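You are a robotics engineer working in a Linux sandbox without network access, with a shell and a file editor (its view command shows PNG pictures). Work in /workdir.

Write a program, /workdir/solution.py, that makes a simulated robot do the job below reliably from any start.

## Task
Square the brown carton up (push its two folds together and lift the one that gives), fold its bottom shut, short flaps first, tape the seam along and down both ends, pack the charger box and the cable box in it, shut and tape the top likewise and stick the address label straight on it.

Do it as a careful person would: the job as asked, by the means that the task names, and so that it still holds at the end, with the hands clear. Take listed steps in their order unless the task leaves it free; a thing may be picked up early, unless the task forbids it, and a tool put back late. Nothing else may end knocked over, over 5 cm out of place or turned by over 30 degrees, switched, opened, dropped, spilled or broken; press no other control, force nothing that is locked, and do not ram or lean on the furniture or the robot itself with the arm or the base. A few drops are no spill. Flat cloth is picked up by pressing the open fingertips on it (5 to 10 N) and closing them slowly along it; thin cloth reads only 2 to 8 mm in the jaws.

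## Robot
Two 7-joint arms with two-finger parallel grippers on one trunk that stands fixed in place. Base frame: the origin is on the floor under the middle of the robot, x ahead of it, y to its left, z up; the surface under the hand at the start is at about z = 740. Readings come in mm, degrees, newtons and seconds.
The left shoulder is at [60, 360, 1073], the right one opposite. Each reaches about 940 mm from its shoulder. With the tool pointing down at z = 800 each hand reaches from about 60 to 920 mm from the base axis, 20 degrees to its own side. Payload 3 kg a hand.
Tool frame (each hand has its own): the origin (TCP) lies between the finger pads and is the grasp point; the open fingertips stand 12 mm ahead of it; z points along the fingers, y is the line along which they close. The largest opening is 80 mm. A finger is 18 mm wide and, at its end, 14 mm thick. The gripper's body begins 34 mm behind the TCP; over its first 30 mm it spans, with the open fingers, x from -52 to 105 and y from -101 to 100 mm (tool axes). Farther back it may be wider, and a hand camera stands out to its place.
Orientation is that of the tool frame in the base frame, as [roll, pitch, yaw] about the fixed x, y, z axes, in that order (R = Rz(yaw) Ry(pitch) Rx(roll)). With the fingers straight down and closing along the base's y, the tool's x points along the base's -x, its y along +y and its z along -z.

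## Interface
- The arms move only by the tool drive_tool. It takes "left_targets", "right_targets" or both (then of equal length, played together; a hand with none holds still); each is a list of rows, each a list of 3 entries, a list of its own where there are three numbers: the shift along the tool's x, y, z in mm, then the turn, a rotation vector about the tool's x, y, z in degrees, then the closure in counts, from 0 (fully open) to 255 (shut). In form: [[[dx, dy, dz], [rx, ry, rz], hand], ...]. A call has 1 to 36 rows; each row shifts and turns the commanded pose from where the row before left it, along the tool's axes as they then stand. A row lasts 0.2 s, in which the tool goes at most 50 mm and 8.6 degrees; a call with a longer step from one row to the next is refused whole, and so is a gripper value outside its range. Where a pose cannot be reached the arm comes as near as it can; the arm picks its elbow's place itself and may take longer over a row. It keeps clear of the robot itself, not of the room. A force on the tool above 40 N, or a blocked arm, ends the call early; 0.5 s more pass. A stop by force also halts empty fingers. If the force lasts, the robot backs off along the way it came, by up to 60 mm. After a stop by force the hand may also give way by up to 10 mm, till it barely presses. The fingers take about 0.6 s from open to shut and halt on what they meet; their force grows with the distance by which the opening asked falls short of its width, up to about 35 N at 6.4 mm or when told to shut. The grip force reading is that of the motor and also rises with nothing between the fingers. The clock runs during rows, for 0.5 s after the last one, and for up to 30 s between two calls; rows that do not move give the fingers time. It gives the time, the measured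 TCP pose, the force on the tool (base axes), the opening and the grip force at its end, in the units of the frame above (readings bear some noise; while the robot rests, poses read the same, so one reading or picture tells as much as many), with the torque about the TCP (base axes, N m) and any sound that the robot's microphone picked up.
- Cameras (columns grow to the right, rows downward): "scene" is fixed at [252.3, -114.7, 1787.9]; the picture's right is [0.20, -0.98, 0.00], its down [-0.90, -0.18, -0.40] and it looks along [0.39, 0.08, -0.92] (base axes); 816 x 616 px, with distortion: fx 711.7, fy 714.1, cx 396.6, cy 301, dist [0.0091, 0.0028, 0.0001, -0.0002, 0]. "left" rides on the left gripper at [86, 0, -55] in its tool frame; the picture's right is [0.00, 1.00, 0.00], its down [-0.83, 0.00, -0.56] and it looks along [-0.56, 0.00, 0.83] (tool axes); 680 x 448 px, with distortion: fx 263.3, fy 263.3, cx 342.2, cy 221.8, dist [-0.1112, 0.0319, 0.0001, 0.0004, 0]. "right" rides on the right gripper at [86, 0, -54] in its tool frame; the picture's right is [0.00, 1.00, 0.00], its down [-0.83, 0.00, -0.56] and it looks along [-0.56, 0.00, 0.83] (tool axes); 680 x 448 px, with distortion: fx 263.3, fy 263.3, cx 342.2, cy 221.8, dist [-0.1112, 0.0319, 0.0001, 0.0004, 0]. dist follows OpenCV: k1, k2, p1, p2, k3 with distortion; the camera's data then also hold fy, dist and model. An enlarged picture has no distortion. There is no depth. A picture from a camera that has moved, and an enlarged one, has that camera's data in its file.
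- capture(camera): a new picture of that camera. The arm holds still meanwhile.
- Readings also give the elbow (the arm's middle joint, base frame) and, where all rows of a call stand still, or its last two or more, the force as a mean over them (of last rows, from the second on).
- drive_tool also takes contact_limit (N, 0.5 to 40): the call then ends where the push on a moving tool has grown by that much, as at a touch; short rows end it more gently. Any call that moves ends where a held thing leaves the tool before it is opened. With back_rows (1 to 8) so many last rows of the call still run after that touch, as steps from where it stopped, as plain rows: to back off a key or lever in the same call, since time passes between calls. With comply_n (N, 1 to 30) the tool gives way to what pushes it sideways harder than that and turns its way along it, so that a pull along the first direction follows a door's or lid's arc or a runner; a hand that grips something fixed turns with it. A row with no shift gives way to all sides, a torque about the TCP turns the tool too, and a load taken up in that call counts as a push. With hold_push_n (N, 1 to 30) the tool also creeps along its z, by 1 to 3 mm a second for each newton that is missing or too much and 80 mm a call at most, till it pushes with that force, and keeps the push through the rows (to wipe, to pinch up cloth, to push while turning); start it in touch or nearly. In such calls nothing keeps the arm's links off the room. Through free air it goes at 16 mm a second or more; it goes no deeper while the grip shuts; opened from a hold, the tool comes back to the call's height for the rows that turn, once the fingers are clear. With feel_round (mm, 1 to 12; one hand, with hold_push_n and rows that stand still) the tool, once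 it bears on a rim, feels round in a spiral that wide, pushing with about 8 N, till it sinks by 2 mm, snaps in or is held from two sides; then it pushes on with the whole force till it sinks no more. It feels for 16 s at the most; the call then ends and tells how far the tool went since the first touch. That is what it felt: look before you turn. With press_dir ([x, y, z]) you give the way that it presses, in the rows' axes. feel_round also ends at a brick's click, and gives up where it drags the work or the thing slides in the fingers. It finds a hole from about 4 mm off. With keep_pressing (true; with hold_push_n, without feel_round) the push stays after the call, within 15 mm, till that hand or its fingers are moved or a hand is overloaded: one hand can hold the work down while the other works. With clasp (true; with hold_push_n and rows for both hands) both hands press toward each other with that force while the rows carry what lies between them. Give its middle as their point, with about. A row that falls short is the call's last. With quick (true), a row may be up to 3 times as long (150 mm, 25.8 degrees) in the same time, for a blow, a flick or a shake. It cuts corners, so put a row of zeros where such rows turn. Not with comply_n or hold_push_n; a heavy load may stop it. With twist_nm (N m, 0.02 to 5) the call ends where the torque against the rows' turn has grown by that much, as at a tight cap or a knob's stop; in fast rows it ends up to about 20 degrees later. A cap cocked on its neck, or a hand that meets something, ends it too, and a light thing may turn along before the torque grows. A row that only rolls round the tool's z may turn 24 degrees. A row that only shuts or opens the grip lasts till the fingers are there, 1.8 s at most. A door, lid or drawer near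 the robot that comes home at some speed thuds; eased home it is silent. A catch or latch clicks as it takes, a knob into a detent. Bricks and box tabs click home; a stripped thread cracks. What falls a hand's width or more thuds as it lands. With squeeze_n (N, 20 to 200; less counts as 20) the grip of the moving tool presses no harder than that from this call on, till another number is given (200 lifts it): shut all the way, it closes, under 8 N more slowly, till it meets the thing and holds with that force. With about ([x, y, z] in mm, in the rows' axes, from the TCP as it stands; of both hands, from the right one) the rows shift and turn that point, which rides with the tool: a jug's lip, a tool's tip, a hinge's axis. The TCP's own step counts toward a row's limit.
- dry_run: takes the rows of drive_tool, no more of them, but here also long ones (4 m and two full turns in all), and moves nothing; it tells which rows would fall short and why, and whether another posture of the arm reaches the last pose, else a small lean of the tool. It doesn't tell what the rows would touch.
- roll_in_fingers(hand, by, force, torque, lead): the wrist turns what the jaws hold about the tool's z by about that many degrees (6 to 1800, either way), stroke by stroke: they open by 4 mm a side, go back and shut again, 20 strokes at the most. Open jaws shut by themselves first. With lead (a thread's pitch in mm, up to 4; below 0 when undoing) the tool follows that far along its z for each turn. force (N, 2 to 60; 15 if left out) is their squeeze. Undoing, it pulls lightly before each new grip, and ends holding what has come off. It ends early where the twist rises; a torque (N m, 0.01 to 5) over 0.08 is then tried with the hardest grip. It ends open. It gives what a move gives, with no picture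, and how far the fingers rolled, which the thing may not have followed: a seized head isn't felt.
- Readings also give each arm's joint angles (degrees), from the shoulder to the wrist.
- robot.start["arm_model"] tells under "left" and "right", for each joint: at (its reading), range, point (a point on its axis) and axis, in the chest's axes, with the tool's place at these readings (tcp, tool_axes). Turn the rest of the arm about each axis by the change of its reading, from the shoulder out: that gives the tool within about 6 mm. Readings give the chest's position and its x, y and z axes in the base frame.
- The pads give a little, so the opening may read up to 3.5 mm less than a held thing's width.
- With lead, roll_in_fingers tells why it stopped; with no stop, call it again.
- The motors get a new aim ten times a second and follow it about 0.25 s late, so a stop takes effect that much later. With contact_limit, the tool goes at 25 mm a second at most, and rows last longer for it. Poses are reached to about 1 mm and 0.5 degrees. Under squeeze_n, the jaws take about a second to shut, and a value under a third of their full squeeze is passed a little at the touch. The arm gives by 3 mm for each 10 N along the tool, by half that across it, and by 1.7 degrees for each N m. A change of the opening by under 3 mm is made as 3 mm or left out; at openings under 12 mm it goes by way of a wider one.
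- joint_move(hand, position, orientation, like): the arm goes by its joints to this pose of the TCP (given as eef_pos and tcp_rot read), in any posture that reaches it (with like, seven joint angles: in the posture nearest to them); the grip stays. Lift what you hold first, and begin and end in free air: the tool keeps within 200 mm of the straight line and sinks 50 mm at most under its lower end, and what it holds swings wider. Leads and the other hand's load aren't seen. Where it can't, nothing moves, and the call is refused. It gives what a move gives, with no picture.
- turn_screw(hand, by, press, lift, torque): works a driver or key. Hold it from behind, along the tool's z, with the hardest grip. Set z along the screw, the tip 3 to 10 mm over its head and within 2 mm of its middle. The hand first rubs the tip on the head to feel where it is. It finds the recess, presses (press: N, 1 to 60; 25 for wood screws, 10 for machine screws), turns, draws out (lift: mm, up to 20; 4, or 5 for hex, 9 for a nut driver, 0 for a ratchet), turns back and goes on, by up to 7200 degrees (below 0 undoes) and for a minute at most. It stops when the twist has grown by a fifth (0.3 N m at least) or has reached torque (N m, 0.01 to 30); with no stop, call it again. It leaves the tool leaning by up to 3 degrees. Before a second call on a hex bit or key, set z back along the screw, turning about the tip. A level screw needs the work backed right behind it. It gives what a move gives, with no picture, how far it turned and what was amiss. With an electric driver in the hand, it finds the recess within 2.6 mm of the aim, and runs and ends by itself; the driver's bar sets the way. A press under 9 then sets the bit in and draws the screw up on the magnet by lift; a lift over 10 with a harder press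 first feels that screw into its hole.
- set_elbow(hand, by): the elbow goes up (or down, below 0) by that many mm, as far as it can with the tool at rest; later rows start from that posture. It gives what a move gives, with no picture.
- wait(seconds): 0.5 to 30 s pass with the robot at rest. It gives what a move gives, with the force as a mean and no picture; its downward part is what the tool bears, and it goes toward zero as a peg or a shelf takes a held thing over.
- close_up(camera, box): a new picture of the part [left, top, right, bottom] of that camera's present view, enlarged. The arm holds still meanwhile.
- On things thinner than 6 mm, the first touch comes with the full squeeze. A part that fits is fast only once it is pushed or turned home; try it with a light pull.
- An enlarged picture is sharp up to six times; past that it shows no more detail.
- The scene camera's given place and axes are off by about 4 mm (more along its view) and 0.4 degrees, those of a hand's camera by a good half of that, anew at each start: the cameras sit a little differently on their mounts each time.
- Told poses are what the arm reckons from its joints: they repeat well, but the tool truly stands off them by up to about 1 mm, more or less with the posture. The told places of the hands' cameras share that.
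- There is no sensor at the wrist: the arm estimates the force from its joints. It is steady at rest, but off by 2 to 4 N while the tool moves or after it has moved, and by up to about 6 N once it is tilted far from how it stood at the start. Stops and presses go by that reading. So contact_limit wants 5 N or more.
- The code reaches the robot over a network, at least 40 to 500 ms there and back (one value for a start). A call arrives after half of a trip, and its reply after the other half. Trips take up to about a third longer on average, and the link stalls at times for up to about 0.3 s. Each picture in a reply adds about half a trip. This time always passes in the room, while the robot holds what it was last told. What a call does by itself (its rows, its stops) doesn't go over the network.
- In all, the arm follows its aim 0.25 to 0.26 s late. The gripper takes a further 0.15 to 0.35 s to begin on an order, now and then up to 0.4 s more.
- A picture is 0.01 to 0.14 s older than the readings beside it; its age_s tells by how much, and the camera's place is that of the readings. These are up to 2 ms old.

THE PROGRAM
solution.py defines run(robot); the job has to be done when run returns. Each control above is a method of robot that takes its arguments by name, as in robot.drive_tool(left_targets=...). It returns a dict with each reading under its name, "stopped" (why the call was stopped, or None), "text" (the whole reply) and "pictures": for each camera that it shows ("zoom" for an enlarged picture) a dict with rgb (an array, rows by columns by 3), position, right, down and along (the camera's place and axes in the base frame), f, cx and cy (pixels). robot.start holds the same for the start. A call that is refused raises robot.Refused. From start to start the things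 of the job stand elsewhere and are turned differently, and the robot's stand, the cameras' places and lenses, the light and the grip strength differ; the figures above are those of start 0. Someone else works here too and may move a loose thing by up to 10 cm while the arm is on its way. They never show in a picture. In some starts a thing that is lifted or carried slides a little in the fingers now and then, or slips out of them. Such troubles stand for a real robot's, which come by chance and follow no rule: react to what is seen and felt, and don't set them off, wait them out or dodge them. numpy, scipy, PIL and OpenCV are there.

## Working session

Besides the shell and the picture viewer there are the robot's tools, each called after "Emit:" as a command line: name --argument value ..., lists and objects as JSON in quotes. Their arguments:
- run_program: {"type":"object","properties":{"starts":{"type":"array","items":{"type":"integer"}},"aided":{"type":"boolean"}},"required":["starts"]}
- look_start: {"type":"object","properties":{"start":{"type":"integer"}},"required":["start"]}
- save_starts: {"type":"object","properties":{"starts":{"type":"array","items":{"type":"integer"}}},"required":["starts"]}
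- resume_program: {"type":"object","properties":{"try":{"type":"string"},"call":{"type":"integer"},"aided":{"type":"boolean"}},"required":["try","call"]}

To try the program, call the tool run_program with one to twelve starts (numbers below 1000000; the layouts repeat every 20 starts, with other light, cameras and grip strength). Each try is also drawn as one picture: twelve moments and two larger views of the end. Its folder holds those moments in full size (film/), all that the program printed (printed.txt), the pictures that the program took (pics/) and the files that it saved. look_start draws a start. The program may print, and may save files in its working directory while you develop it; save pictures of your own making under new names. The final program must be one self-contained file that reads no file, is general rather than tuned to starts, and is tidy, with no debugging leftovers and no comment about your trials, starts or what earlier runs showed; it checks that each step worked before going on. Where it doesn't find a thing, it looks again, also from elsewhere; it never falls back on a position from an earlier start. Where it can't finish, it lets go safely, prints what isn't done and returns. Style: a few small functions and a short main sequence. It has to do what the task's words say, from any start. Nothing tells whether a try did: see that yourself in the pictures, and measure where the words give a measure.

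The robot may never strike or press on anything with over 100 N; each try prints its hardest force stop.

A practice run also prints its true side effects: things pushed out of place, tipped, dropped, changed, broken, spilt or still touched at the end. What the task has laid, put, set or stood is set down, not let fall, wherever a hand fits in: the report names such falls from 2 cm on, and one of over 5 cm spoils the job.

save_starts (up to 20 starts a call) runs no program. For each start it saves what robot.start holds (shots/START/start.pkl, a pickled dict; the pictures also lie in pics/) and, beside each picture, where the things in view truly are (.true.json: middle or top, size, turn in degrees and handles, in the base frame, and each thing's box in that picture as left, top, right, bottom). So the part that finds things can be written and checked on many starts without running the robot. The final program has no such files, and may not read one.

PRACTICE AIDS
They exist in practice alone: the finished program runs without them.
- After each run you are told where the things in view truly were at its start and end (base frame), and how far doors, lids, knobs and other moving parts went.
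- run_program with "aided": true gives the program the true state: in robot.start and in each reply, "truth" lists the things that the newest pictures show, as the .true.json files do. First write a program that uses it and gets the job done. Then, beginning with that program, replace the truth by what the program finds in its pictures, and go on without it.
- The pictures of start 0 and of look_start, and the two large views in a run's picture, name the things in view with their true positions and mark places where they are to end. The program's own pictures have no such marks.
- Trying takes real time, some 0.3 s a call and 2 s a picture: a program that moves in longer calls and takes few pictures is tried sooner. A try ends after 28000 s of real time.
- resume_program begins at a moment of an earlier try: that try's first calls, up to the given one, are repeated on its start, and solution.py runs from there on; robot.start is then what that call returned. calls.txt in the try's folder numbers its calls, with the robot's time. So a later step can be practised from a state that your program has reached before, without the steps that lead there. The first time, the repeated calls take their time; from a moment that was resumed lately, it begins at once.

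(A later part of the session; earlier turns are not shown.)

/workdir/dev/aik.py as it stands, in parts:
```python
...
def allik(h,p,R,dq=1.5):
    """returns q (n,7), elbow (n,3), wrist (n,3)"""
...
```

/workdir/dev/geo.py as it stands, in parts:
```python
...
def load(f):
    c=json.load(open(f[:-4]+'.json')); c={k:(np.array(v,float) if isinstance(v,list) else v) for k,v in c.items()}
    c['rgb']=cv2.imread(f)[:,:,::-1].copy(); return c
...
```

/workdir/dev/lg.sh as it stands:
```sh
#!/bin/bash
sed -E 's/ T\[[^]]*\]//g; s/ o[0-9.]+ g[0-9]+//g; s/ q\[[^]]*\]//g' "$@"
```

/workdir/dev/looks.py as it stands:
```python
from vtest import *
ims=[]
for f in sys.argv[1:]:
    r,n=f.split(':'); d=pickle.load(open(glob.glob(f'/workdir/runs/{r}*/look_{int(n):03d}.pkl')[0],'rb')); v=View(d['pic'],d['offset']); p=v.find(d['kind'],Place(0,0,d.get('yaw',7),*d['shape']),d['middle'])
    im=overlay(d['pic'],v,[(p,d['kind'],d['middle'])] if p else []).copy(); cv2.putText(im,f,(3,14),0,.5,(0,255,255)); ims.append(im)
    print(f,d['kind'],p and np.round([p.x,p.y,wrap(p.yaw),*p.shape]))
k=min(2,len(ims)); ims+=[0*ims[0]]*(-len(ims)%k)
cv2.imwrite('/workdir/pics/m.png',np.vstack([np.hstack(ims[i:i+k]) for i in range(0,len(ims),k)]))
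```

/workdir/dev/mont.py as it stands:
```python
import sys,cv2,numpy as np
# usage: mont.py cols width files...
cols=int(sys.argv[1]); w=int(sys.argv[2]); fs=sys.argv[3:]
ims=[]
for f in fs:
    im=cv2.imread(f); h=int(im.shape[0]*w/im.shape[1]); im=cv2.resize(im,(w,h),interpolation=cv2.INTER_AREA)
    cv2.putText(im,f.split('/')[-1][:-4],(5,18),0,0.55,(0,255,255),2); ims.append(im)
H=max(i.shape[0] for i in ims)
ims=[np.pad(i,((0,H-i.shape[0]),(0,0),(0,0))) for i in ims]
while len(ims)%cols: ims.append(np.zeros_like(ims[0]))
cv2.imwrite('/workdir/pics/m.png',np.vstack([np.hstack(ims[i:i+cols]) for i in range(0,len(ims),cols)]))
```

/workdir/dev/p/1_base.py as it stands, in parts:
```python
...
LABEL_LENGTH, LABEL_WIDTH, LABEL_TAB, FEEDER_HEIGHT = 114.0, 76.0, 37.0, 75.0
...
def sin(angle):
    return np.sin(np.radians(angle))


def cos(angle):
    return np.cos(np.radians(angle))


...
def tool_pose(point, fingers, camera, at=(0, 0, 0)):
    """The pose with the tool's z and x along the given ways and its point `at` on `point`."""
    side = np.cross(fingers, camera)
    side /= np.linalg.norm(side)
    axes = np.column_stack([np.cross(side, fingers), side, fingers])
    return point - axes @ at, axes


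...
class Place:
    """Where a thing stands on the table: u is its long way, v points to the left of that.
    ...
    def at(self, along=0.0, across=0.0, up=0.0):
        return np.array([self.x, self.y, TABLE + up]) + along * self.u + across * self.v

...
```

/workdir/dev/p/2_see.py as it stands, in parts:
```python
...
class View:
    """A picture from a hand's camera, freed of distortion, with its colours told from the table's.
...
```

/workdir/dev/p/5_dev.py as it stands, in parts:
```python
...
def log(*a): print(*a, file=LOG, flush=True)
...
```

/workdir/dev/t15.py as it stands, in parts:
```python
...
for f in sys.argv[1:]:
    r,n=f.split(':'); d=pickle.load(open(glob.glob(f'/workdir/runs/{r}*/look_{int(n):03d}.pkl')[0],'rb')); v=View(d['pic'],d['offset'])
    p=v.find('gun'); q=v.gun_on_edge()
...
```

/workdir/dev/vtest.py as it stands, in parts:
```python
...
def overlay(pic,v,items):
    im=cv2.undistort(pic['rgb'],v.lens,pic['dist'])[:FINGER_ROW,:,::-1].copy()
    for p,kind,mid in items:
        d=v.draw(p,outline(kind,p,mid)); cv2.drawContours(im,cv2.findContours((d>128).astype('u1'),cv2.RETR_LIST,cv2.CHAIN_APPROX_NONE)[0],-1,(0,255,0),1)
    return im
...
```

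View /workdir/pics/m.png

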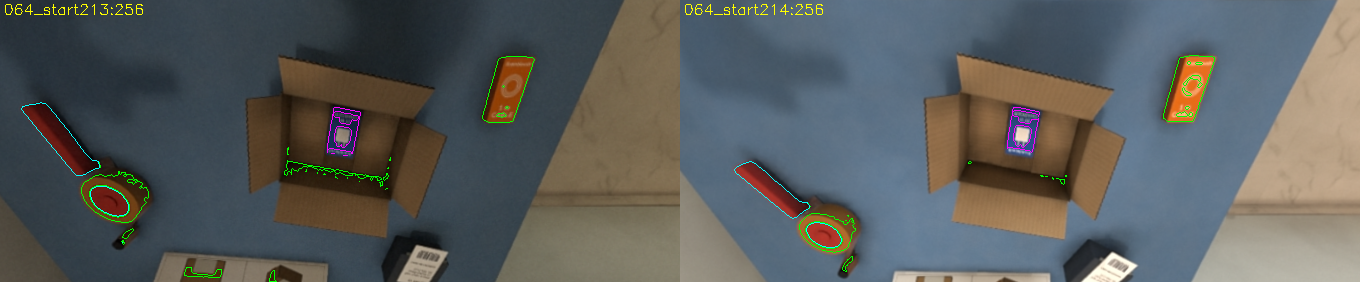

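```bash
cd /workdir/dev; ./lg.sh ../runs/064_start203/log.txt | grep -A400 "== 18" | grep -v "look:\|back_off\|withdraw\|grip_gun\|lower right" | cut -c1-150 | sed -n 8,100p; ls ../runs/064_start202/pics | grep -i "15[0-9]"
```

```text
#337 t744 fold_long_flaps:959 R[450,-166,992] F[0,2,0]
#338 t746 bear_down:692 L[470,-24,858] F[-2,3,20]
  bear left -> 3.47
#339 t750 fold_long_flaps:961 R[431,-379,1121] F[2,1,0]
@341 t752 r gun 582,-624,-6,0 iou 0.95
?345 confirm take_gun gun 41317 33176 ratio 1.25
#348 t765 raise_gun:1005 R[501,-426,769] F[0,0,-3]
#349 t769 raise_gun:1007 R[547,-523,900] F[-1,1,-5]
  sag -> -0.22
#351 t770 bear_down:692 L[471,-24,857] F[0,1,22]
  bear left -> 1.34
#352 t777 lay_tape:1136 L[471,-24,857] F[0,1,20] R[762,-65,956] F[2,-2,3]
#353 t781 lay_tape:1138 L[471,-23,857] F[-1,2,20] R[743,-63,987] F[1,-4,-4]
HITCH ['shut_and_tape:1168', 'lay_tape:1140'] the tape does not stick
#356 t789 lower_gun:1012 R[546,-524,910] F[0,2,-4]
#357 t793 lower_gun:1013 R[502,-425,772] F[3,-1,0]
#358 t796 return_gun:1021 R[537,-636,771] F[1,2,4]
#359 t799 return_gun:1022 R[536,-637,772] F[1,1,-2]
#360 t801 return_gun:1023 R[536,-635,918] F[2,1,-2]
?361 confirm return_gun gun -4186 2283 ratio -1.83
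@368 t819 r gun 677,-630,-5,0 iou 0.90
@370 t823 r gun 679,-633,-5,0 iou 0.95
?374 confirm slide_gun gun 20008 10422 ratio 1.92
#376 t836 slide_gun:1037 R[455,-424,769] F[0,0,0]
#377 t838 slide_gun:1038 R[455,-425,770] F[1,-1,-2]
#378 t840 slide_gun:1039 R[454,-424,917] F[1,-1,-2]
@380 t841 r gun 544,-408,1,0 iou 0.95
@382 t843 r gun 544,-408,1,0 iou 0.96
?386 confirm take_gun gun 40543 40002 ratio 1.01
#388 t856 return_gun:1021 R[537,-635,768] F[0,-1,1]
#389 t858 return_gun:1022 R[537,-635,768] F[0,0,0]
#390 t859 return_gun:1023 R[536,-635,917] F[2,-1,-1]
?391 confirm return_gun gun 9916 6099 ratio 1.63
#392 t862 return_gun:1026 R[429,-380,1120] F[2,0,-2]
@394 t864 l open 518,-30,-8,55,109 iou 0.96
#395 t869 fold_long_flaps:953 L[476,68,1006] F[-3,1,0] R[450,-111,1006] F[1,0,-1]
#396 t874 fold_long_flaps:954 L[476,68,906] F[-1,0,0] R[450,-112,906] F[2,0,0]
?398 confirm fold_long_flaps open 115242 90244 ratio 1.28
#399 t878 fold_long_flaps:956 L[468,4,861] F[1,2,4] R[457,-62,862] F[-1,1,6]
#400 t880 fold_long_flaps:957 L[464,-24,858] F[-2,3,9] R[457,-62,859] F[0,-1,2]
#401 t883 fold_long_flaps:959 R[444,-164,992] F[0,-1,-1]
#402 t884 bear_down:692 L[464,-24,858] F[-5,4,17]
#403 t885 bear_down:692 L[464,-24,858] F[-6,4,20]
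  bear left -> 3.89
#404 t889 fold_long_flaps:961 R[430,-379,1121] F[1,2,-2]
@407 t897 r gun 582,-623,-6,0 iou 0.95
?411 confirm take_gun gun 43558 35321 ratio 1.23
#414 t910 raise_gun:1005 R[501,-426,768] F[2,-1,-3]
#415 t914 raise_gun:1007 R[548,-523,899] F[-1,1,-5]
  sag -> -0.39
  bear left -> 0.0
#417 t922 lay_tape:1136 L[464,-24,857] F[-2,3,20] R[756,-62,955] F[-1,-1,-2]
#418 t926 lay_tape:1138 L[464,-24,857] F[-3,4,20] R[738,-61,989] F[5,-2,-5] heard: rip, rip
#419 t930 lay_tape:1141 L[464,-24,857] F[-2,3,20] R[649,-48,1059] F[0,0,-2]
#420 t932 lay_tape:1143 L[464,-24,857] F[-2,4,20] R[649,-48,1047] F[-1,0,-2]
#421 t933 bear_down:692 R[649,-48,1044] F[0,0,2]
#422 t934 bear_down:692 R[649,-48,1042] F[-2,0,5] heard: rip
#423 t935 bear_down:692 R[649,-48,1042] F[0,-2,10]
  bear right -> 8.04
#424 t938 lay_tape:1145 L[465,-24,857] F[-1,3,19] R[608,-42,1042] F[0,-1,9] heard: rip
#425 t941 lay_tape:1146 L[517,28,858] F[1,2,10] R[607,-42,1042] F[0,0,8]
#426 t942 bear_down:692 L[518,28,858] F[1,2,18]
#427 t943 bear_down:692 L[518,28,858] F[1,2,21]
  bear left -> 4.96
#428 t947 lay_tape:1147 L[518,28,858] F[1,2,22] R[466,-23,1042] F[1,-1,10] heard: rip, rip, rip
#429 t952 lay_tape:1148 L[518,28,858] F[1,2,21] R[288,2,986] F[-1,0,0]
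#430 t955 lay_tape:1149 L[558,-34,858] F[0,1,6] R[288,2,986] F[-1,0,1]
#431 t956 bear_down:692 L[559,-34,857] F[1,1,14]
#432 t958 bear_down:692 L[560,-34,857] F[1,2,20]
  bear left -> 6.63
#433 t961 lay_tape:1150 L[560,-33,856] F[1,4,19] R[262,6,950] F[-1,0,0]
#434 t964 lay_tape:1151 L[560,-33,856] F[2,4,18] R[269,4,920] F[-8,1,-1] heard: rip, snap, rip
#435 t966 lay_tape:1152 L[561,-33,856] F[3,3,18] R[328,-4,962] F[0,-1,-2] heard: rip, snap
#436 t970 lay_tape:1153 L[561,-33,856] F[2,3,19] R[487,-329,972] F[0,1,-3]
#437 t972 lay_tape:1154 L[581,129,1012] F[2,1,-2] R[488,-329,972] F[0,0,-2]
#438 t975 lower_gun:1012 R[547,-524,908] F[-2,2,-4]
#439 t978 lower_gun:1013 R[502,-426,769] F[1,0,-3]
#440 t981 return_gun:1021 R[537,-634,767] F[0,2,-1]
#441 t984 return_gun:1022 R[537,-634,767] F[1,1,0]
#442 t985 return_gun:1023 R[536,-634,916] F[1,0,-1]
?443 confirm return_gun gun 8647 6070 ratio 1.42
#444 t988 return_gun:1026 R[430,-380,1120] F[1,-2,-1]
@446 t991 l shut 517,-33,-7 iou 0.95
#447 t993 tape_gaps:573 L[386,-5,963] F[0,0,1]
#449 t999 tape_gaps:573 L[647,-61,962] F[-2,1,-1]
  gaps -> 0
#451 t1004 shut_and_tape:1175 L[430,330,1122] F[0,-1,-2]
== 19 sticking the label on @451
@453 t1007 l shut 517,-33,-8 iou 0.95
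#454 t1010 slide_carton:1101 L[431,330,1121] F[0,-1,0]
#455 t1012 drag:717 R[515,-33,969] F[0,-1,0]
#456 t1014 drag:718 R[516,-33,904] F[1,1,1]
#457 t1016 drag:720 R[516,-34,860] F[1,0,1]
154_left.json
154_left.png
156_left.json
156_left.png
```

```bash
cd /workdir/dev; ./lg.sh ../runs/064_start203/log.txt | grep -A400 "== 18" | grep -B3 -A3 "at 40 N" | cut -c1-200; ./lg.sh ../runs/064_start203/log.txt | grep -A400 "== 19" | grep  "^@\|HITCH\|^?" | cut -c1-200; grep -n "at 40 N" ../runs/064_start203/log.txt | cut -c1-330; ls ../runs/064_start202/pics | wc -l;  ls ../runs/064_start202/pics | tail -60 | grep png | tr '\n' ' '; ls ../runs/064_start202/film; grep -n "capture" ../runs/064_start202/calls.txt | sed -n 40,50p | cut -c1-100
```

```text
@453 t1007 l shut 517,-33,-8 iou 0.95
@465 t1028 l shut 492,-129,-2 iou 0.95
?472 confirm stick_label shut 144715 141402 ratio 1.02
@474 t1046 l label NONE
@476 t1049 l label 793,62,-14 iou 0.92
@478 t1051 l label NONE
@480 t1054 l label 791,66,-14 iou 0.91
@482 t1058 l label NONE
@484 t1061 l label NONE
@486 t1063 l label 793,62,-14 iou 0.93
@488 t1066 l label NONE
@490 t1070 l label 794,63,-14 iou 0.92
@492 t1072 l label NONE
HITCH ['stick_label:1203', 'pick_label:1182', 'locate:520'] nothing of the kind "label" is to be seen
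@501 t1092 l shut 492,-129,-1 iou 0.95
?508 confirm stick_label shut 142639 139908 ratio 1.02
@510 t1109 l label NONE
@512 t1111 l label 794,62,-14 iou 0.92
@514 t1114 l label 794,62,-14 iou 0.85
@532 t1160 l shut 490,-129,-1 iou 0.95
@534 t1162 l label 495,-106,-1 iou 0.99
182:#174 t399 lower_gun:1013 R[504,-429,784] F[2,1,1] T[-0.2,0.2,-0.2] o22.0 g26 q[-7,20,-1,146,10,14,-17] stopped in row 15 (right hand): the force on the tool passed its limit at 40 N (the readings are from after the stop); the commanded pose is now the measured one
183:HITCH ['shut_and_tape:1170', 'lower_gun:1013', 'move:188'] stopped in row 15 (right hand): the force on the tool passed its limit at 40 N (the readings are from after the stop); the commanded pose is now the measured one
108
118_left.png 119_right.png 131_left.png 135_left.png 136_right.png 141_left.png 143_left.png 147_left.png 148_right.png 154_left.png 156_left.png 161_right.png 170_left.png 172_left.png 175_left.png 176_right.png 183_right.png 188_right.png 190_right.png 193_right.png 203_right.png 205_right.png 217_right.png 219_right.png 227_right.png 229_right.png 238_right.png 240_right.png 248_right.png 250_right.png 00_0s.png
01_30s.png
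02_60s.png
03_82s.png
04_107s.png
05_136s.png
06_173s.png
07_220s.png
08_278s.png
09_348s.png
10_435s.png
11_515s.png
152:152 394.1 s capture
155:155 402.5 s capture
164:164 428.2 s capture
166:166 431.5 s capture
176:176 462.0 s capture
178:178 464.7 s capture
186:186 475.9 s capture
188:188 478.3 s capture
196:196 489.6 s capture
198:198 492.1 s capture
206:206 502.8 s capture
```

```bash
cd /workdir/dev; python looks.py 064_start203:474 064_start203:476 064_start203:514 064_start203:510;  ./lg.sh ../runs/064_start203/log.txt | sed -n 176,200p | cut -c1-120; ls ../runs/064_start202/pics/*.json | sed -n 30,46p | xargs -n1 basename | tr '\n' ' '; grep -n "capture" ../runs/064_start202/calls.txt | wc -l
```

```text
064_start203:474 label None
064_start203:476 label [793.  62. -14.]
064_start203:514 label [794.  62. -14.]
064_start203:510 label None
#168 t381 lay_tape:1150 L[568,-38,926] F[0,2,22] R[271,10,1016] F[-2,1,0]
#169 t384 lay_tape:1151 L[568,-38,926] F[0,2,21] R[279,8,986] F[-6,2,-1] heard: rip
#170 t387 lay_tape:1152 L[568,-38,926] F[1,2,22] R[337,-2,1028] F[-1,1,-2]
#171 t390 lay_tape:1153 L[568,-38,926] F[1,3,21] R[489,-330,971] F[-2,1,3] heard: snap
#172 t392 lay_tape:1154 L[591,124,1080] F[2,2,-3] R[489,-330,971] F[-2,1,3]
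#173 t395 lower_gun:1012 R[546,-523,907] F[-1,2,-4]
#174 t399 lower_gun:1013 R[504,-429,784] F[2,1,1] stopped in row 15 (right hand): the force on the tool passed its limit
HITCH ['shut_and_tape:1170', 'lower_gun:1013', 'move:188'] stopped in row 15 (right hand): the force on the tool passed 
#176 t403 back_off:266 L[591,124,1080] F[2,2,-1]
#177 t404 back_off:268 L[591,124,1090] F[2,2,-2]
#178 t408 withdraw:261 L[430,330,1120] F[0,0,-1]
#179 t411 back_off:268 R[506,-429,1019] F[2,1,-6]
#180 t414 lower_gun:1012 R[548,-523,908] F[-1,1,-3]
#181 t418 lower_gun:1013 R[507,-429,790] F[2,3,4] stopped in row 15 (right hand): the force on the tool passed its limit
#182 t419 let_go:278 R[507,-429,790] F[1,-1,4]
#183 t420 let_go:278 R[506,-428,791] F[1,0,1] stopped in row 2 (right hand): the force on the tool changed by as much as
  lower right -> 20.8
#184 t423 let_go:280 R[506,-428,792] F[1,1,0]
#185 t426 back_off:268 R[506,-430,1018] F[0,1,-2]
#186 t427 withdraw:261 R[430,-382,1120] F[2,1,0]
#187 t429 look:1315 R[521,-284,1265] F[1,-1,-2]
@188 t429 r gun 584,-412,-0,0 iou 0.94
#189 t432 look:1315 R[549,-413,1074] F[1,1,0]
@190 t432 r gun 584,-412,-0,0 iou 0.96
#191 t434 grip_gun:978 R[494,-428,915] F[1,0,0]
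141_left.json 143_left.json 147_left.json 148_right.json 154_left.json 156_left.json 161_right.json 170_left.json 172_left.json 175_left.json 176_right.json 183_right.json 188_right.json 190_right.json 193_right.json 203_right.json 205_right.json 51
```

View /workdir/pics/m.png

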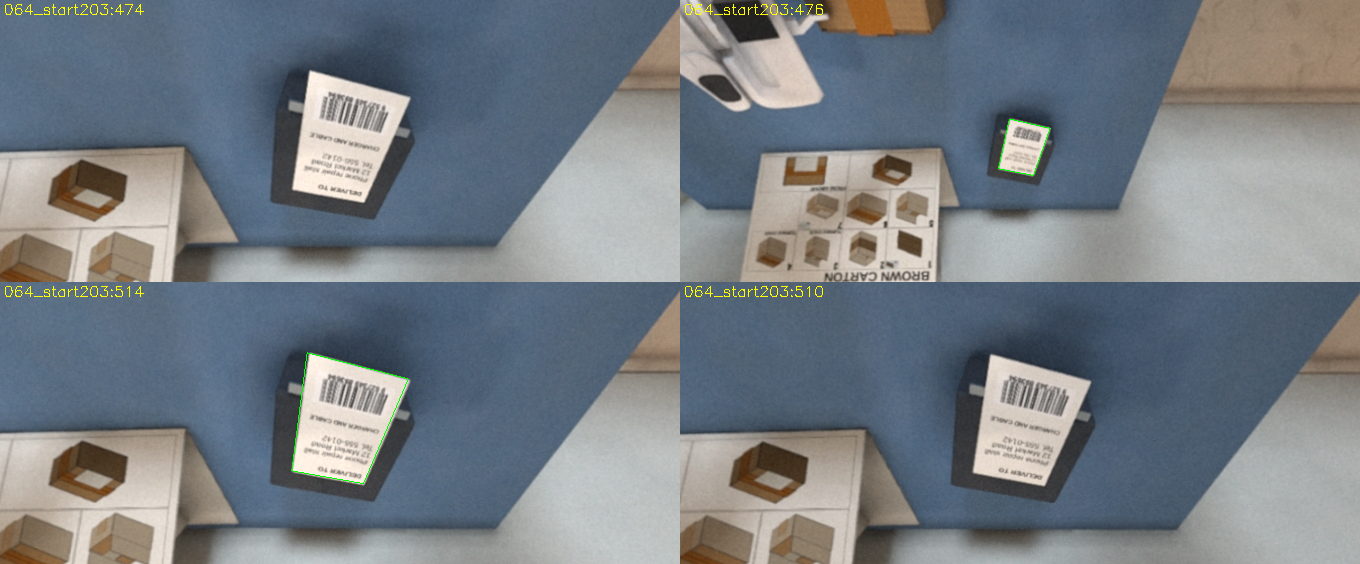

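```bash
cd /workdir/dev; sed -n '183,196p' ../runs/064_start202/log.txt | sed -E 's/ T\[[^]]*\]//g' | cut -c1-125; echo; grep -n "HITCH" ../runs/064_start211/log.txt | cut -c1-150; sed -E 's/ T\[[^]]*\]//g' ../runs/064_start211/log.txt | sed -n '28,60p' | cut -c1-230
```

```text
#171 t445 tip_gun:1048 R[568,-393,835] F[0,0,-5] o54.0 g30 q[-35,21,29,135,-21,28,95]
#172 t451 tip_gun:1049 R[480,-402,815] F[0,0,-5] o54.0 g30 q[47,19,-49,158,161,48,-69]
#173 t453 tip_gun:1051 R[480,-402,814] F[1,-1,-3] o79.9 g0 q[46,19,-49,158,162,49,-69]
#174 t456 tip_gun:1053 R[439,-407,962] F[-1,1,-4] o79.9 g0 q[24,-27,-37,162,164,13,-96]
#175 t462 look:1315 R[479,-409,1024] F[0,0,-2] o79.9 g0 q[61,-14,-63,130,165,-32,66] right hand out of reach, approached as f
@176 t462 r gun 471,-368,-98,0 iou 0.94
#177 t464 look:1315 R[477,-407,1023] F[0,0,-1] o79.9 g0 q[63,-15,-63,130,162,-33,61] right hand out of reach, approached as f
@178 t464 r gun 471,-368,-98,0 iou 0.94
#179 t468 grip_gun:978 R[475,-391,1008] F[1,0,0] o68.8 g0 q[70,-12,-68,130,164,-33,23] right hand out of reach, approached as
HITCH ['shut_and_tape:1160', 'recover_gun:1084', 'bring:732'] the right hand cannot reach
#181 t471 back_off:268 L[430,330,1129] F[0,2,0] o20.0 g0 q[-31,-39,29,142,18,75,-13]
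#182 t472 withdraw:261 L[430,330,1120] F[2,1,2] o20.0 g0 q[-30,-39,29,143,19,73,-13]
#183 t473 back_off:268 R[475,-391,1009] F[-1,-1,-1] o68.8 g0 q[69,-12,-68,130,164,-33,24] right hand out of reach, approached
#184 t474 withdraw:261 R[474,-390,1010] F[1,0,-2] o68.8 g0 q[66,-12,-65,131,164,-33,20] right hand out of reach, approached a

32:HITCH ['park_box:647', 'pick_box:591', 'confirm:1307'] the "cable" thing is no longer where it was
43:HITCH ['park_box:647', 'pick_box:589', 'g:1322'] the left hand cannot reach
388:HITCH ['shut_and_tape:1174'] the tape does not cover the seam and both ends
452:HITCH ['shut_and_tape:1174'] the tape does not cover the seam and both ends
542:HITCH ['stick_label:1203', 'pick_label:1188', 'move:188'] the left hand cannot reach
560:HITCH ['stick_label:1203', 'pick_label:1188', 'move:188'] the left hand cannot reach
578:HITCH ['stick_label:1203', 'pick_label:1188', 'move:188'] the left hand cannot reach
596:HITCH ['stick_label:1203', 'pick_label:1188', 'move:188'] the left hand cannot reach
614:HITCH ['stick_label:1203', 'pick_label:1188', 'move:188'] the left hand cannot reach
#25 t41 pick_box:589 L[635,-12,809] F[-1,0,2] o72.1 g0 q[20,45,15,94,-15,43,32]
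#26 t43 pick_box:589 L[636,-11,759] F[-2,-2,2] o72.1 g0 q[21,51,13,92,-16,40,33]
  lower left -> 0.0
?27 confirm pick_box cable -16973 576 ratio -29.47
HITCH ['park_box:647', 'pick_box:591', 'confirm:1307'] the "cable" thing is no longer where it was
#29 t46 back_off:268 R[430,-380,1130] F[0,1,0] o80.0 g0 q[-2,-34,-1,142,0,72,-3]
#30 t47 withdraw:261 R[430,-380,1120] F[3,1,1] o80.0 g0 q[-2,-34,-1,144,0,70,-3]
#31 t50 back_off:268 L[635,-12,1018] F[-2,-1,0] o72.1 g0 q[18,28,18,89,-9,65,29]
#32 t53 withdraw:261 L[430,330,1118] F[-1,-1,1] o72.1 g0 q[2,-34,2,144,2,70,3]
#33 t55 look:1315 L[630,-17,966] F[0,-2,1] o72.1 g0 q[18,27,18,99,-17,49,45]
@34 t55 l cable 756,-46,-10,0 iou 0.97
#35 t57 look:1315 L[690,-46,959] F[-1,-2,2] o72.1 g0 q[23,36,14,88,-25,45,49]
@36 t57 l cable 756,-46,-10,0 iou 0.98
#37 t60 pick_box:588 L[762,-48,867] F[-1,-1,0] o72.1 g0 q[26,75,14,29,-14,76,24] left hand out of reach, approached as far as the arm can: row 3 (row 3: the arm is stretched; short by 12.0 mm and 2.0 degrees)
#38 t61 pick_box:589 L[761,-47,857] F[-1,-1,-1] o72.1 g0 q[27,75,11,29,-11,75,23] left hand out of reach, approached as far as the arm can: row 1 (row 1: the arm is stretched; short by 20.0 mm and 1.0 degrees)
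HITCH ['park_box:647', 'pick_box:589', 'g:1322'] the left hand cannot reach
#40 t64 back_off:268 R[430,-380,1130] F[-1,1,-2] o80.0 g0 q[-2,-34,-1,142,0,72,-3]
#41 t64 withdraw:261 R[430,-380,1120] F[1,1,1] o80.0 g0 q[-2,-34,-1,144,0,70,-3]
#42 t66 back_off:268 L[760,-46,925] F[0,-2,0] o72.1 g0 q[28,71,9,26,-9,82,22] left hand out of reach, approached as far as the arm can: row 5 (row 5: the arm is stretched; short by 19.0 mm and 0.0 degrees)
#43 t70 withdraw:261 L[431,330,1121] F[0,-1,1] o72.1 g0 q[9,-33,-4,143,-2,70,6]
#44 t73 park_box:639 L[430,588,1121] F[-1,0,0] o72.1 g0 q[-2,-24,-26,134,-11,69,-22]
#45 t75 look:1315 R[704,-46,964] F[0,0,-1] o80.0 g0 q[16,31,13,95,-18,45,38]
@46 t75 r cable 756,-49,-10,0 iou 0.98
#47 t78 pick_box:588 R[772,-52,860] F[2,0,-1] o72.0 g0 q[16,58,12,61,-11,62,38]
#48 t79 pick_box:589 R[771,-52,810] F[0,-2,2] o72.0 g0 q[17,62,11,60,-12,59,38]
#49 t82 pick_box:589 R[771,-52,760] F[1,0,-2] o72.0 g0 q[18,68,10,56,-12,56,38]
  lower right -> 0.0
?50 confirm pick_box cable 37592 18769 ratio 2.00
#51 t84 pick_box:592 R[771,-52,759] F[1,0,-2] o46.9 g20 q[18,68,10,56,-12,56,38]
#52 t85 pick_box:596 R[771,-52,850] F[2,-1,-1] o46.9 g21 q[17,58,11,61,-10,61,38]
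#53 t88 set_box_down:601 R[566,245,849] F[1,1,-2] o46.9 g21 q[42,63,15,53,-15,66,56]
#54 t89 set_box_down:602 R[566,244,790] F[2,2,-1] o46.9 g21 q[43,70,14,50,-15,62,55]
#55 t91 set_box_down:602 R[566,245,760] F[1,-1,0] o46.9 g21 q[44,74,14,46,-15,61,55]
```

```bash
cd /workdir/dev; sed -E 's/ T\[[^]]*\]//g' ../runs/064_start211/log.txt | grep -A40 "== 19" | tail -24 | cut -c1-250; grep -n "gaps\|sag\|^==\|l open\|l shut" ../runs/064_start211/log.txt | grep -A24 "== 9 " | cut -c1-70; grep -n "gaps\|sag\|^==\|l open\|l shut" ../runs/064_start211/log.txt | grep -A14 "== 18 " | cut -c1-70
```

```text
#506 t1097 stick_label:1199 R[557,-196,866] F[3,3,0] o0.0 g16 q[-25,22,31,133,73,45,-143]
#507 t1098 stick_label:1200 R[557,-197,858] F[0,2,8] o0.0 g16 q[-24,24,31,133,73,45,-144]
#508 t1101 stick_label:1201 L[464,20,1170] F[0,-2,0] o0.0 g16 q[13,-7,26,111,3,75,38]
?510 confirm stick_label shut 145992 141951 ratio 1.03
#511 t1103 look:1315 L[693,164,987] F[1,-2,2] o0.0 g16 q[4,23,15,102,-9,52,23]
@512 t1103 l label 700,162,-26 iou 0.96
#513 t1108 pick_label:1187 L[638,193,967] F[-3,-1,1] o65.8 g0 q[-8,17,19,141,-21,-26,-86]
#514 t1109 pick_label:1188 L[638,193,907] F[-2,-2,0] o65.8 g0 q[-20,30,36,140,0,-33,-113] left hand out of reach, approached as far as the arm can: row 2 (row 2: joint 6 at its end (1 is at the shoulder); short by 6.0 mm and 0.0 degrees)
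HITCH ['stick_label:1203', 'pick_label:1188', 'move:188'] the left hand cannot reach
#516 t1113 back_off:268 L[639,192,1020] F[-1,0,0] o65.8 g0 q[-40,13,53,142,-13,-18,-94]
#517 t1117 withdraw:261 L[430,330,1120] F[-1,0,1] o65.8 g0 q[-131,43,144,142,-24,75,27]
#519 t1125 back_off:266 R[557,-197,859] F[2,2,6] o19.9 g0 q[-24,24,31,133,73,45,-144]
#520 t1127 back_off:268 R[557,-197,1020] F[2,2,2] o19.9 g0 q[-27,0,31,135,69,60,-125]
#521 t1130 withdraw:261 R[429,-382,1120] F[2,0,-2] o19.9 g0 q[-47,-43,36,143,24,76,-26]
#522 t1133 look:1315 L[433,-130,1155] F[-2,-2,0] o65.8 g0 q[21,10,36,95,-9,75,59]
@523 t1133 l shut 494,-130,-6 iou 0.95
#524 t1137 stick_label:1197 L[430,329,1120] F[-1,-1,0] o65.8 g0 q[3,-34,1,144,1,70,4]
#525 t1140 stick_label:1198 R[555,-212,952] F[2,1,1] o0.0 g16 q[-26,8,30,136,70,54,-134]
#526 t1144 stick_label:1199 R[557,-197,866] F[3,1,3] o0.0 g17 q[-26,22,32,133,72,44,-143]
#527 t1145 stick_label:1200 R[557,-197,859] F[3,2,12] o0.0 g17 q[-26,24,32,133,73,44,-144]
#528 t1148 stick_label:1201 L[464,21,1170] F[-1,-1,0] o65.8 g0 q[13,-7,25,111,3,75,38]
?530 confirm stick_label shut 146226 142549 ratio 1.03
#531 t1151 look:1315 L[694,161,987] F[-2,0,1] o65.8 g0 q[5,23,15,101,-9,52,23]
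@532 t1151 l label 700,162,-26 iou 0.96
155:== 9 shutting and taping the bottom @146
157:@148 t310 l open 526,-30,-9,-45,147 iou 0.97
177:  sag -> 0.69
209:@196 t423 l shut 535,-31,-10 iou 0.96
210:#197 t425 tape_gaps:573 L[407,5,1032] F[-1,-2,1] T[0.0,-0.0,-0.0] 
211:#199 t430 tape_gaps:573 L[665,-68,1032] F[0,1,1] T[-0.2,-0.0,-0.1]
212:  gaps -> 0
214:== 10 turning the carton over @201
216:@203 t438 l shut 535,-31,-10 iou 0.97
228:@216 t472 l open 501,-31,-10,2,3 iou 0.97
229:== 11 opening the long top flaps @216
236:@224 t492 l open 501,-31,-9,-42,3 iou 0.98
237:== 12 turning it for packing @224
239:@226 t494 l open 501,-31,-9,-42,3 iou 0.98
251:@239 t523 l open 506,-42,80,-41,1 iou 0.97
252:== 13 opening the short top flaps @239
259:@247 t542 l open 507,-42,80,-41,-23 iou 0.98
260:== 14 packing the charger box @247
262:@249 t544 l open 507,-42,80,-41,-23 iou 0.98
281:== 15 packing the cable box @265
283:@267 t570 l open 507,-42,80,-41,-23 iou 0.98
302:== 16 folding the short top flaps @283
304:@285 t596 l open 506,-41,80,-41,-23 iou 0.98
312:@294 t622 l open 507,-41,80,-42,100 iou 0.98
313:== 17 turning it for the tape again @294
328:== 18 shutting and taping the top @308
330:@310 t653 l open 524,-29,-8,-41,133 iou 0.98
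351:  sag -> 1.47
384:@360 t769 l shut 526,-32,-8 iou 0.96
385:#361 t772 tape_gaps:573 L[398,-2,962] F[-1,-2,-1] T[0.2,-0.3,-0.1]
386:#363 t777 tape_gaps:573 L[658,-60,962] F[-1,-2,0] T[0.0,-0.1,-0.0]
387:  gaps -> 3
395:@373 t797 l open 527,-31,-8,106,114 iou 0.97
415:  sag -> 1.3
448:@423 t912 l shut 532,-32,-8 iou 0.95
449:#424 t914 tape_gaps:573 L[402,1,962] F[0,-2,1] T[0.0,-0.1,0.0] o0.
450:#426 t920 tape_gaps:573 L[661,-63,962] F[-1,-1,0] T[-0.1,-0.2,0.1]
451:  gaps -> 3
459:@435 t934 l open 534,-32,-8,99,111 iou 0.98
479:  sag -> 1.11
```

```bash
cd /workdir/dev; cat > t25.py <<'E'
from vtest import *
ims=[]
for f in sys.argv[1:]:
    r,n=f.split(':'); d=pickle.load(open(glob.glob(f'/workdir/runs/{r}*/look_{int(n):03d}.pkl')[0],'rb')); v=View(d['pic'],d['offset'])
    im=overlay(d['pic'],v,[])[:,140:540].copy(); cv2.putText(im,f,(3,14),0,.5,(0,255,255)); ims.append(im)
k=min(4,len(ims)); ims+=[0*ims[0]]*(-len(ims)%k)
cv2.imwrite('/workdir/pics/m.png',np.vstack([np.hstack(ims[i:i+k]) for i in range(0,len(ims),k)]))
E
grep -n "gaps ->" -B2 ../runs/064_start211/log.txt | tail -3 | cut -c1-40; python t25.py 064_start211:362 064_start211:364 064_start211:425 064_start211:427; sed -E 's/ q\[[^]]*\]//g; s/ o0.0 g[0-9]+//g' ../runs/064_start211/log.txt | sed -n '353,378p' | grep lay_tape | sed -E 's/ T\[[^]]*\] R/ R/' | cut -c1-150
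```

```text
513-#485 t1050 tape_gaps:573 L[406,2,962
514-#487 t1055 tape_gaps:573 L[665,-64,9
515:  gaps -> 0
#332 t703 lay_tape:1136 L[471,-24,857] F[-2,0,19] R[762,-68,954] F[3,4,-4] T[0.0,-0.1,0.2] o22.1 g21
#333 t706 lay_tape:1138 L[471,-24,857] F[-2,-1,19] R[743,-66,988] F[4,2,-4] T[-0.2,-0.7,0.2] o25.3 g21 heard: rip
#334 t711 lay_tape:1141 L[471,-24,857] F[-2,-1,19] R[656,-53,1058] F[2,2,-2] T[-0.2,-0.0,0.2] o22.1 g21
#335 t712 lay_tape:1143 L[471,-24,857] F[-1,0,19] R[655,-53,1047] F[3,3,3] T[-0.2,0.0,0.3] o22.1 g21
#338 t717 lay_tape:1145 L[471,-24,857] F[-2,0,18] R[613,-47,1046] F[4,4,11] T[-0.2,0.3,0.4] o22.1 g21 heard: rip
#339 t720 lay_tape:1146 L[524,29,858] F[-2,-1,10] R[613,-47,1046] F[2,2,10] T[-0.1,0.4,0.1] o22.1 g21
#342 t726 lay_tape:1147 L[524,29,857] F[-4,0,22] R[472,-27,1046] F[4,4,12] T[-0.3,0.2,0.3] o22.1 g22 heard: rip, rip, rip
#343 t731 lay_tape:1148 L[524,29,857] F[-3,-2,22] R[294,-3,990] F[2,4,1] T[-0.5,0.3,0.2] o22.1 g20
#344 t734 lay_tape:1149 L[565,-33,857] F[-1,-3,7] R[294,-4,990] F[2,5,0] T[-0.3,0.3,0.2] o22.1 g21
#347 t739 lay_tape:1150 L[565,-33,856] F[-5,-2,21] R[267,1,949] F[1,3,-3] T[-0.1,0.1,0.1] o22.2 g21 heard: rip
#348 t742 lay_tape:1151 L[565,-33,856] F[-4,-2,20] R[276,-1,920] F[-2,3,-1] T[-0.1,0.7,0.2] o27.4 g21 heard: rip, snap, rip
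#349 t745 lay_tape:1152 L[567,-33,855] F[0,-3,18] R[334,-9,962] F[-1,3,-2] T[-0.1,0.1,0.1] o26.6 g21
#350 t748 lay_tape:1153 L[567,-33,855] F[-1,-3,18] R[493,-334,971] F[1,4,-1] T[-0.2,0.3,0.1] o22.1 g21 heard: snap
#351 t750 lay_tape:1154 L[586,129,1012] F[-1,-2,-1] R[493,-333,971] F[2,5,-1] T[-0.2,0.2,0.1] o22.1 g21
```

View /workdir/pics/m.png

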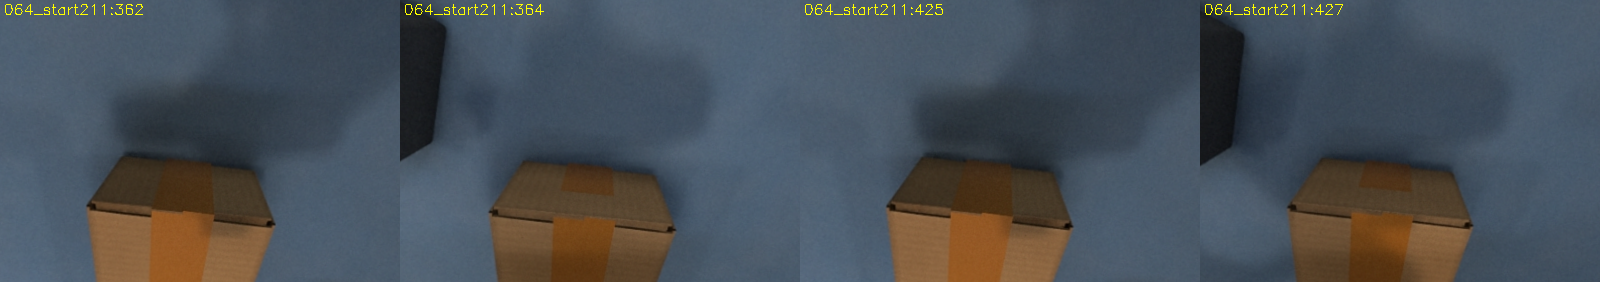

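```bash
cd /workdir/dev; cat > t26.py <<'E'
import re,glob,sys,numpy as np
for f in sorted(sum([glob.glob(f'/workdir/runs/{r}*/log.txt') for r in sys.argv[1:]],[])):
    L=open(f).read().split('\n'); i=0
    idx=[i for i,l in enumerate(L) if l.startswith('  sag')]
    for a,b in zip(idx,idx[1:]+[len(L)]):
        rows=[l for l in L[a:b] if ' lay_tape' in l and l.startswith('#')]
        g=[l.split('->')[1].strip() for l in L[a:b] if l.startswith('  gaps')][:1]
        def R(l):
            m=re.search(r'R\[(.*?)\] F\[(.*?)\] T\[(.*?)\] o(\S+) g(\d+)',l); return [np.array(eval(m[k])) for k in (1,2,3)]+[float(m[4]),int(m[5]),l.count('rip')]
        if len(rows)<2: continue
        p,q=R(rows[0]),R(rows[1]); s=f"{f[14:-8]} g{q[4]} far dT {q[2][1]-p[2][1]:.1f} dF {q[1][0]-p[1][0]} o{q[3]-p[3]:.1f} rip{q[5]}"
        if len(rows)>=14-2:
            p,q=R(rows[8]),R(rows[9]); s+=f" | near dT {q[2][1]-p[2][1]:.1f} dF {q[1][0]-p[1][0]} o{q[3]-p[3]:.1f} rip{q[5]}"
        print(s,'gaps',*g)
E
python t26.py 060 064
```

```text
060_start200 g36 far dT -1.1 dF 8 o2.4 rip2 | near dT 0.4 dF 0 o0.0 rip0 gaps 0
060_start200 g32 far dT -1.0 dF 7 o2.9 rip2 | near dT 0.7 dF -1 o0.0 rip0 gaps 0
060_start201 g30 far dT -0.9 dF 5 o2.8 rip2 | near dT 0.4 dF 1 o0.0 rip0 gaps 0
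060_start201 g36 far dT -1.2 dF 7 o2.5 rip2 | near dT 0.5 dF 0 o0.0 rip0 gaps 0
060_start204 g35 far dT -1.1 dF 7 o2.8 rip2 | near dT 0.5 dF 0 o0.0 rip0 gaps 0
060_start204 g35 far dT -1.1 dF 6 o2.8 rip2 | near dT 0.0 dF -2 o0.0 rip0 gaps 0
060_start205 g26 far dT -0.6 dF 4 o3.2 rip2 | near dT 0.4 dF -1 o0.0 rip0 gaps 0
060_start205 g26 far dT -0.7 dF 5 o3.8 rip2 | near dT 0.0 dF -1 o0.0 rip0 gaps 0
060_start206 g33 far dT -1.1 dF 6 o2.8 rip2 | near dT -0.1 dF 2 o0.0 rip1 gaps 0
060_start206 g38 far dT -1.4 dF 7 o2.8 rip2 | near dT 0.0 dF 0 o0.0 rip0 gaps 0
060_start207 g21 far dT -0.6 dF 4 o3.4 rip2 | near dT 0.2 dF 1 o0.0 rip0 gaps 0
060_start207 g21 far dT -0.8 dF 6 o3.1 rip2 | near dT 0.4 dF 1 o0.0 rip0 gaps 0
060_start208 g30 far dT -0.8 dF 6 o2.8 rip2 | near dT 0.2 dF -1 o0.0 rip0 gaps 0
060_start208 g30 far dT -0.7 dF 5 o2.5 rip2 | near dT 0.5 dF 0 o0.0 rip0 gaps 0
064_start203 g26 far dT -1.1 dF 4 o2.6 rip2 | near dT 0.1 dF 0 o0.0 rip0 gaps 0
064_start203 g26 far dT -1.3 dF -1 o-1.5 rip0 gaps
064_start203 g27 far dT -0.8 dF 6 o2.9 rip2 | near dT 0.3 dF 0 o0.0 rip0 gaps 0
064_start209 g30 far dT -0.9 dF 6 o2.8 rip2 | near dT -0.1 dF 1 o0.0 rip0 gaps 0
064_start209 g30 far dT -1.0 dF 4 o2.8 rip2 | near dT 0.2 dF -1 o0.0 rip0 gaps 0
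064_start210 g31 far dT -1.1 dF 5 o2.6 rip2 | near dT 0.5 dF -2 o0.0 rip0 gaps 0
064_start210 g32 far dT -0.8 dF 3 o2.6 rip2 | near dT -0.1 dF 1 o0.0 rip0 gaps 0
064_start211 g21 far dT -0.7 dF 4 o2.8 rip2 | near dT 0.0 dF -2 o0.8 rip0 gaps 0
064_start211 g21 far dT -0.6 dF 1 o3.2 rip1 | near dT -0.2 dF -1 o0.1 rip1 gaps 3
064_start211 g21 far dT -0.6 dF 3 o3.1 rip1 | near dT 0.5 dF 0 o0.0 rip1 gaps 3
064_start211 g21 far dT -0.6 dF 2 o3.0 rip1 | near dT 0.1 dF -1 o0.0 rip1 gaps 0
064_start212 g31 far dT -1.1 dF 5 o2.6 rip2 | near dT -0.2 dF 1 o0.0 rip1 gaps 0
064_start212 g31 far dT -1.0 dF 5 o3.0 rip2 | near dT 0.5 dF -1 o0.0 rip0 gaps 0
064_start213 g40 far dT -1.2 dF 5 o3.2 rip2 | near dT 0.5 dF 1 o0.0 rip0 gaps 0
064_start213 g38 far dT -1.5 dF 9 o2.8 rip2 | near dT 0.3 dF 0 o0.0 rip0 gaps 0
064_start214 g33 far dT -1.0 dF 7 o2.4 rip2 | near dT 0.6 dF 0 o0.0 rip0 gaps 0
064_start214 g33 far dT -1.0 dF 5 o3.3 rip2 | near dT 0.1 dF 1 o0.0 rip0 gaps 0
```

```bash
cd /workdir/dev; cat aik.py | head -60; cat > t27.py <<'E'
from vtest import *
import aik,warnings; warnings.simplefilter('ignore'); np.set_printoptions(precision=0,suppress=True,linewidth=200)
label=Place(700,161,-26)
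for slope in (40,46,50):
  for nm,back in (('back',25),('grasp',0)):
    fingers = label.u * cos(slope) - Z * sin(slope)
    crease = label.at(LABEL_TAB - LABEL_LENGTH / 2, 0, FEEDER_HEIGHT + 1)
    p,M = tool_pose(crease - 32 * fingers-back*label.u, fingers, label.v)
    q,m,E,W=aik.allik('left',p,M,3)
    for br in (0,1):
        ok=(m>0)&((abs(q[:,4])<90) if br==0 else (abs(q[:,4])>=90))&(E[:,2]>900)
        if ok.any(): j=np.argmax(np.where(ok,m,-9)); print(slope,nm,br,ok.sum(),'m',m[j].round(),q[j],'E',E[j])
E
python t27.py; for n in $(seq 0 19); do python - <<E
import sys; sys.path.insert(0,'/workdir/dev')
import glob,json
for f in glob.glob('/workdir/shots/$n/pics/*.true.json'):
    for v in json.load(open(f)).values():
        if isinstance(v,list):
            for t in v:
                if isinstance(t,dict) and t['name']=='address label': print($n,t['centre'][:2],t['yaw']+90,end='; '); sys.exit()
E
done
```

```text
import numpy as np
RG=np.array([[-164,164],[-99,99],[-164,164],[6,174],[-164,164],[-33,179],[-209,119.]])
def Rz(a):
    c,s=np.cos(a),np.sin(a);o=np.zeros_like(a);return np.stack([c,-s,o,s,c,o,o,o,o+1],-1).reshape(a.shape+(3,3))
def Ry(a):
    c,s=np.cos(a),np.sin(a);o=np.zeros_like(a);return np.stack([c,o,s,o,o+1,o,-s,o,c],-1).reshape(a.shape+(3,3))
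def allik(h,p,R,dq=1.5):
    """returns q (n,7), elbow (n,3), wrist (n,3)"""
    S=np.array([60,360 if h=='left' else -360,1073.]); sg=-1 if h=='left' else 1
    q7=np.radians(np.arange(-209,119.1,dq)); R6=R@Rz(-sg*q7); W=p-207*R[:,2]+88*R6[:,:,0]
    d=S-W; L=np.linalg.norm(d,axis=1); a=np.hypot(316,82.5); b=np.hypot(384,82.5)
    with np.errstate(invalid='ignore'):
        q4=np.pi-np.arccos((a*a+b*b-L*L)/(2*a*b))+np.arctan2(82.5,316)+np.arctan2(82.5,384)
        f=(np.swapaxes(Ry(q4),1,2)@np.array([-82.5,0,-316]))+np.array([82.5,0,-384])
        v=np.einsum('nji,nj->ni',R6,d); r=np.hypot(v[:,0],v[:,2]); ph=np.arctan2(-v[:,0],v[:,2]); out=[]
        for s in (1,-1):
            q6=ph+s*np.arccos(f[:,2]/r); q6=(q6+np.pi/2)%(2*np.pi)-np.pi/2
            v5=np.einsum('nij,nj->ni',Ry(q6),v); q5=np.arctan2(-v5[:,1]*np.sign(f[:,0]),v5[:,0]*np.sign(f[:,0]))
            R3=R6@Ry(-q6)@Rz(-q5)@Ry(-q4); E=S+R3@np.array([82.5,0,316])
            for t in (1,-1):
                q2=t*np.arccos(R3[:,2,2]); q1=np.arctan2(t*R3[:,1,2],t*R3[:,0,2]); q3=np.arctan2(t*R3[:,2,1],-t*R3[:,2,0])
                out.append(np.hstack([np.degrees(np.stack([sg*q1,q2,sg*q3,q4,sg*q5,q6,q7],1)),E,W]))
    o=np.vstack(out); o=o[np.isfinite(o).all(1)]; q=o[:,:7]
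    m=np.minimum(q-RG[:,0],RG[:,1]-q).min(1); k=m>0
    return q[k],m[k],o[k,7:10],o[k,10:]
def best(h,p,R,q5max=125,zmin=1100):
    q,m,E,W=allik(h,p,R); k=(abs(q[:,4])<q5max)&(E[:,2]>zmin)&(abs(q[:,0])<120)&(abs(q[:,2])<120)&(E[:,1]*(1 if h=='left' else -1)>130)
    if not k.any(): return -1,None,None
    i=np.argmax(np.where(k,m,-1)); return m[i],q[i],E[i]
if __name__=='__main__':
    from lib import *
    import kin
    for h,p in (('left',V(463.5,268.7,1055)),('right',V(566.6,-223,993.8))):
        R=rot(V(1,2,.5),30)@DOWN
        q,m,E,W=allik(h,p,R); print(len(q),max(np.linalg.norm(kin.fk(h,x)[0]-p) for x in q),best(h,p,R))
40 back 1 88 m 19.0 [ -64.   80.   69.  125. -145.   34.  -20.] E [ 269.  609. 1101.]
40 grasp 1 89 m 21.0 [ -58.   76.   68.  120. -143.   31.  -17.] E [ 291.  587. 1116.]
46 back 0 22 m 2.0 [  -9.   36.   24.  135.   -1.  -31. -110.] E [ 311.  366. 1282.]
46 back 1 99 m 30.0 [ -57.   67.   65.  123. -134.   28.  -17.] E [ 288.  575. 1167.]
46 grasp 0 37 m 4.0 [  -7.   38.   23.  131.    0.  -29. -110.] E [ 317.  358. 1275.]
46 grasp 1 101 m 33.0 [ -52.   66.   63.  118. -131.   26.  -17.] E [ 304.  554. 1170.]
50 back 0 54 m 8.0 [  -5.   34.   20.  135.   -1.  -25. -107.] E [ 301.  354. 1293.]
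50 back 1 104 m 39.0 [ -52.   58.   61.  121. -125.   23.  -17.] E [ 296.  543. 1206.]
50 grasp 0 62 m 10.0 [  -3.   35.   19.  130.   -0.  -23. -107.] E [ 308.  347. 1285.]
50 grasp 1 100 m 42.0 [ -46.   56.   57.  116. -122.   20.  -17.] E [ 311.  518. 1210.]
0 [745.0, 169.0] 1.0; 1 [876.0, 153.0] 11.0; 2 [775.0, 77.0] -7.0; 3 [795.0, 62.0] -14.0; 4 [810.0, 75.0] 18.0; 5 [857.0, 233.0] 21.0; 6 [798.0, 146.0] 20.0; 7 [804.0, 49.0] -3.0; 8 [802.0, 161.0] 0.0; 9 [748.0, 83.0] -3.0; 10 [801.0, 230.0] 20.0; 11 [700.0, 161.0] -26.0; 12 [798.0, 35.0] 0.0; 13 [786.0, 141.0] -15.0; 14 [808.0, 165.0] -31.0; 15 [748.0, 156.0] 16.0; 16 [759.0, 140.0] -19.0; 17 [860.0, 173.0] -23.0; 18 [836.0, 187.0] 17.0; 19 [840.0, 136.0] 12.0; 
```

```bash
cd /workdir/dev; sed -n 150,158p ../runs/064_start202/calls.txt; python - <<'E'
import glob,json,cv2,numpy as np
ims=[]
for f in sorted(glob.glob('/workdir/runs/064_start202/pics/*_right.json')):
    d=json.load(open(f)); 
    print(f[-14:-5],np.round(d['position']).astype(int).tolist(),end=' ')
E
```

```text
150 390.1 s capture
151 393.6 s drive_tool
152 394.1 s capture
153 398.0 s drive_tool
154 402.1 s drive_tool
155 402.5 s capture
156 407.7 s drive_tool
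157 409.7 s wait
158 412.1 s drive_tool
000_right [383, -322, 1111] 003_right [465, -400, 1250] 047_right [578, -113, 1020] 052_right [664, -38, 825] 070_right [294, -262, 1191] 080_right [316, -110, 1191] 090_right [497, -263, 1190] 093_right [318, -112, 1190] 095_right [318, -113, 1190] 100_right [392, -375, 814] 112_right [212, -42, 1208] 114_right [216, -44, 1208] 119_right [384, -180, 923] 136_right [615, -79, 971] 148_right [405, -251, 1004] 161_right [587, -163, 987] 176_right [432, -261, 994] 183_right [527, -618, 1121] 188_right [554, -678, 821] 190_right [554, -678, 821] 193_right [493, -590, 951] 203_right [435, -280, 1318] 205_right [502, -380, 1129] 217_right [498, -484, 1088] 219_right [505, -476, 1092] 227_right [533, -400, 1094] 229_right [532, -394, 1094] 238_right [518, -328, 1080] 240_right [514, -323, 1078] 248_right [486, -288, 1062] 250_right [480, -285, 1060] 
```

```bash
cd /workdir/runs; python ../dev/mont.py 4 420 064_start202/pics/190_right.png 064_start202/pics/193_right.png 064_start202/pics/188_right.png 064_start202/film/10_435s.png
```

```text
(no output)
```

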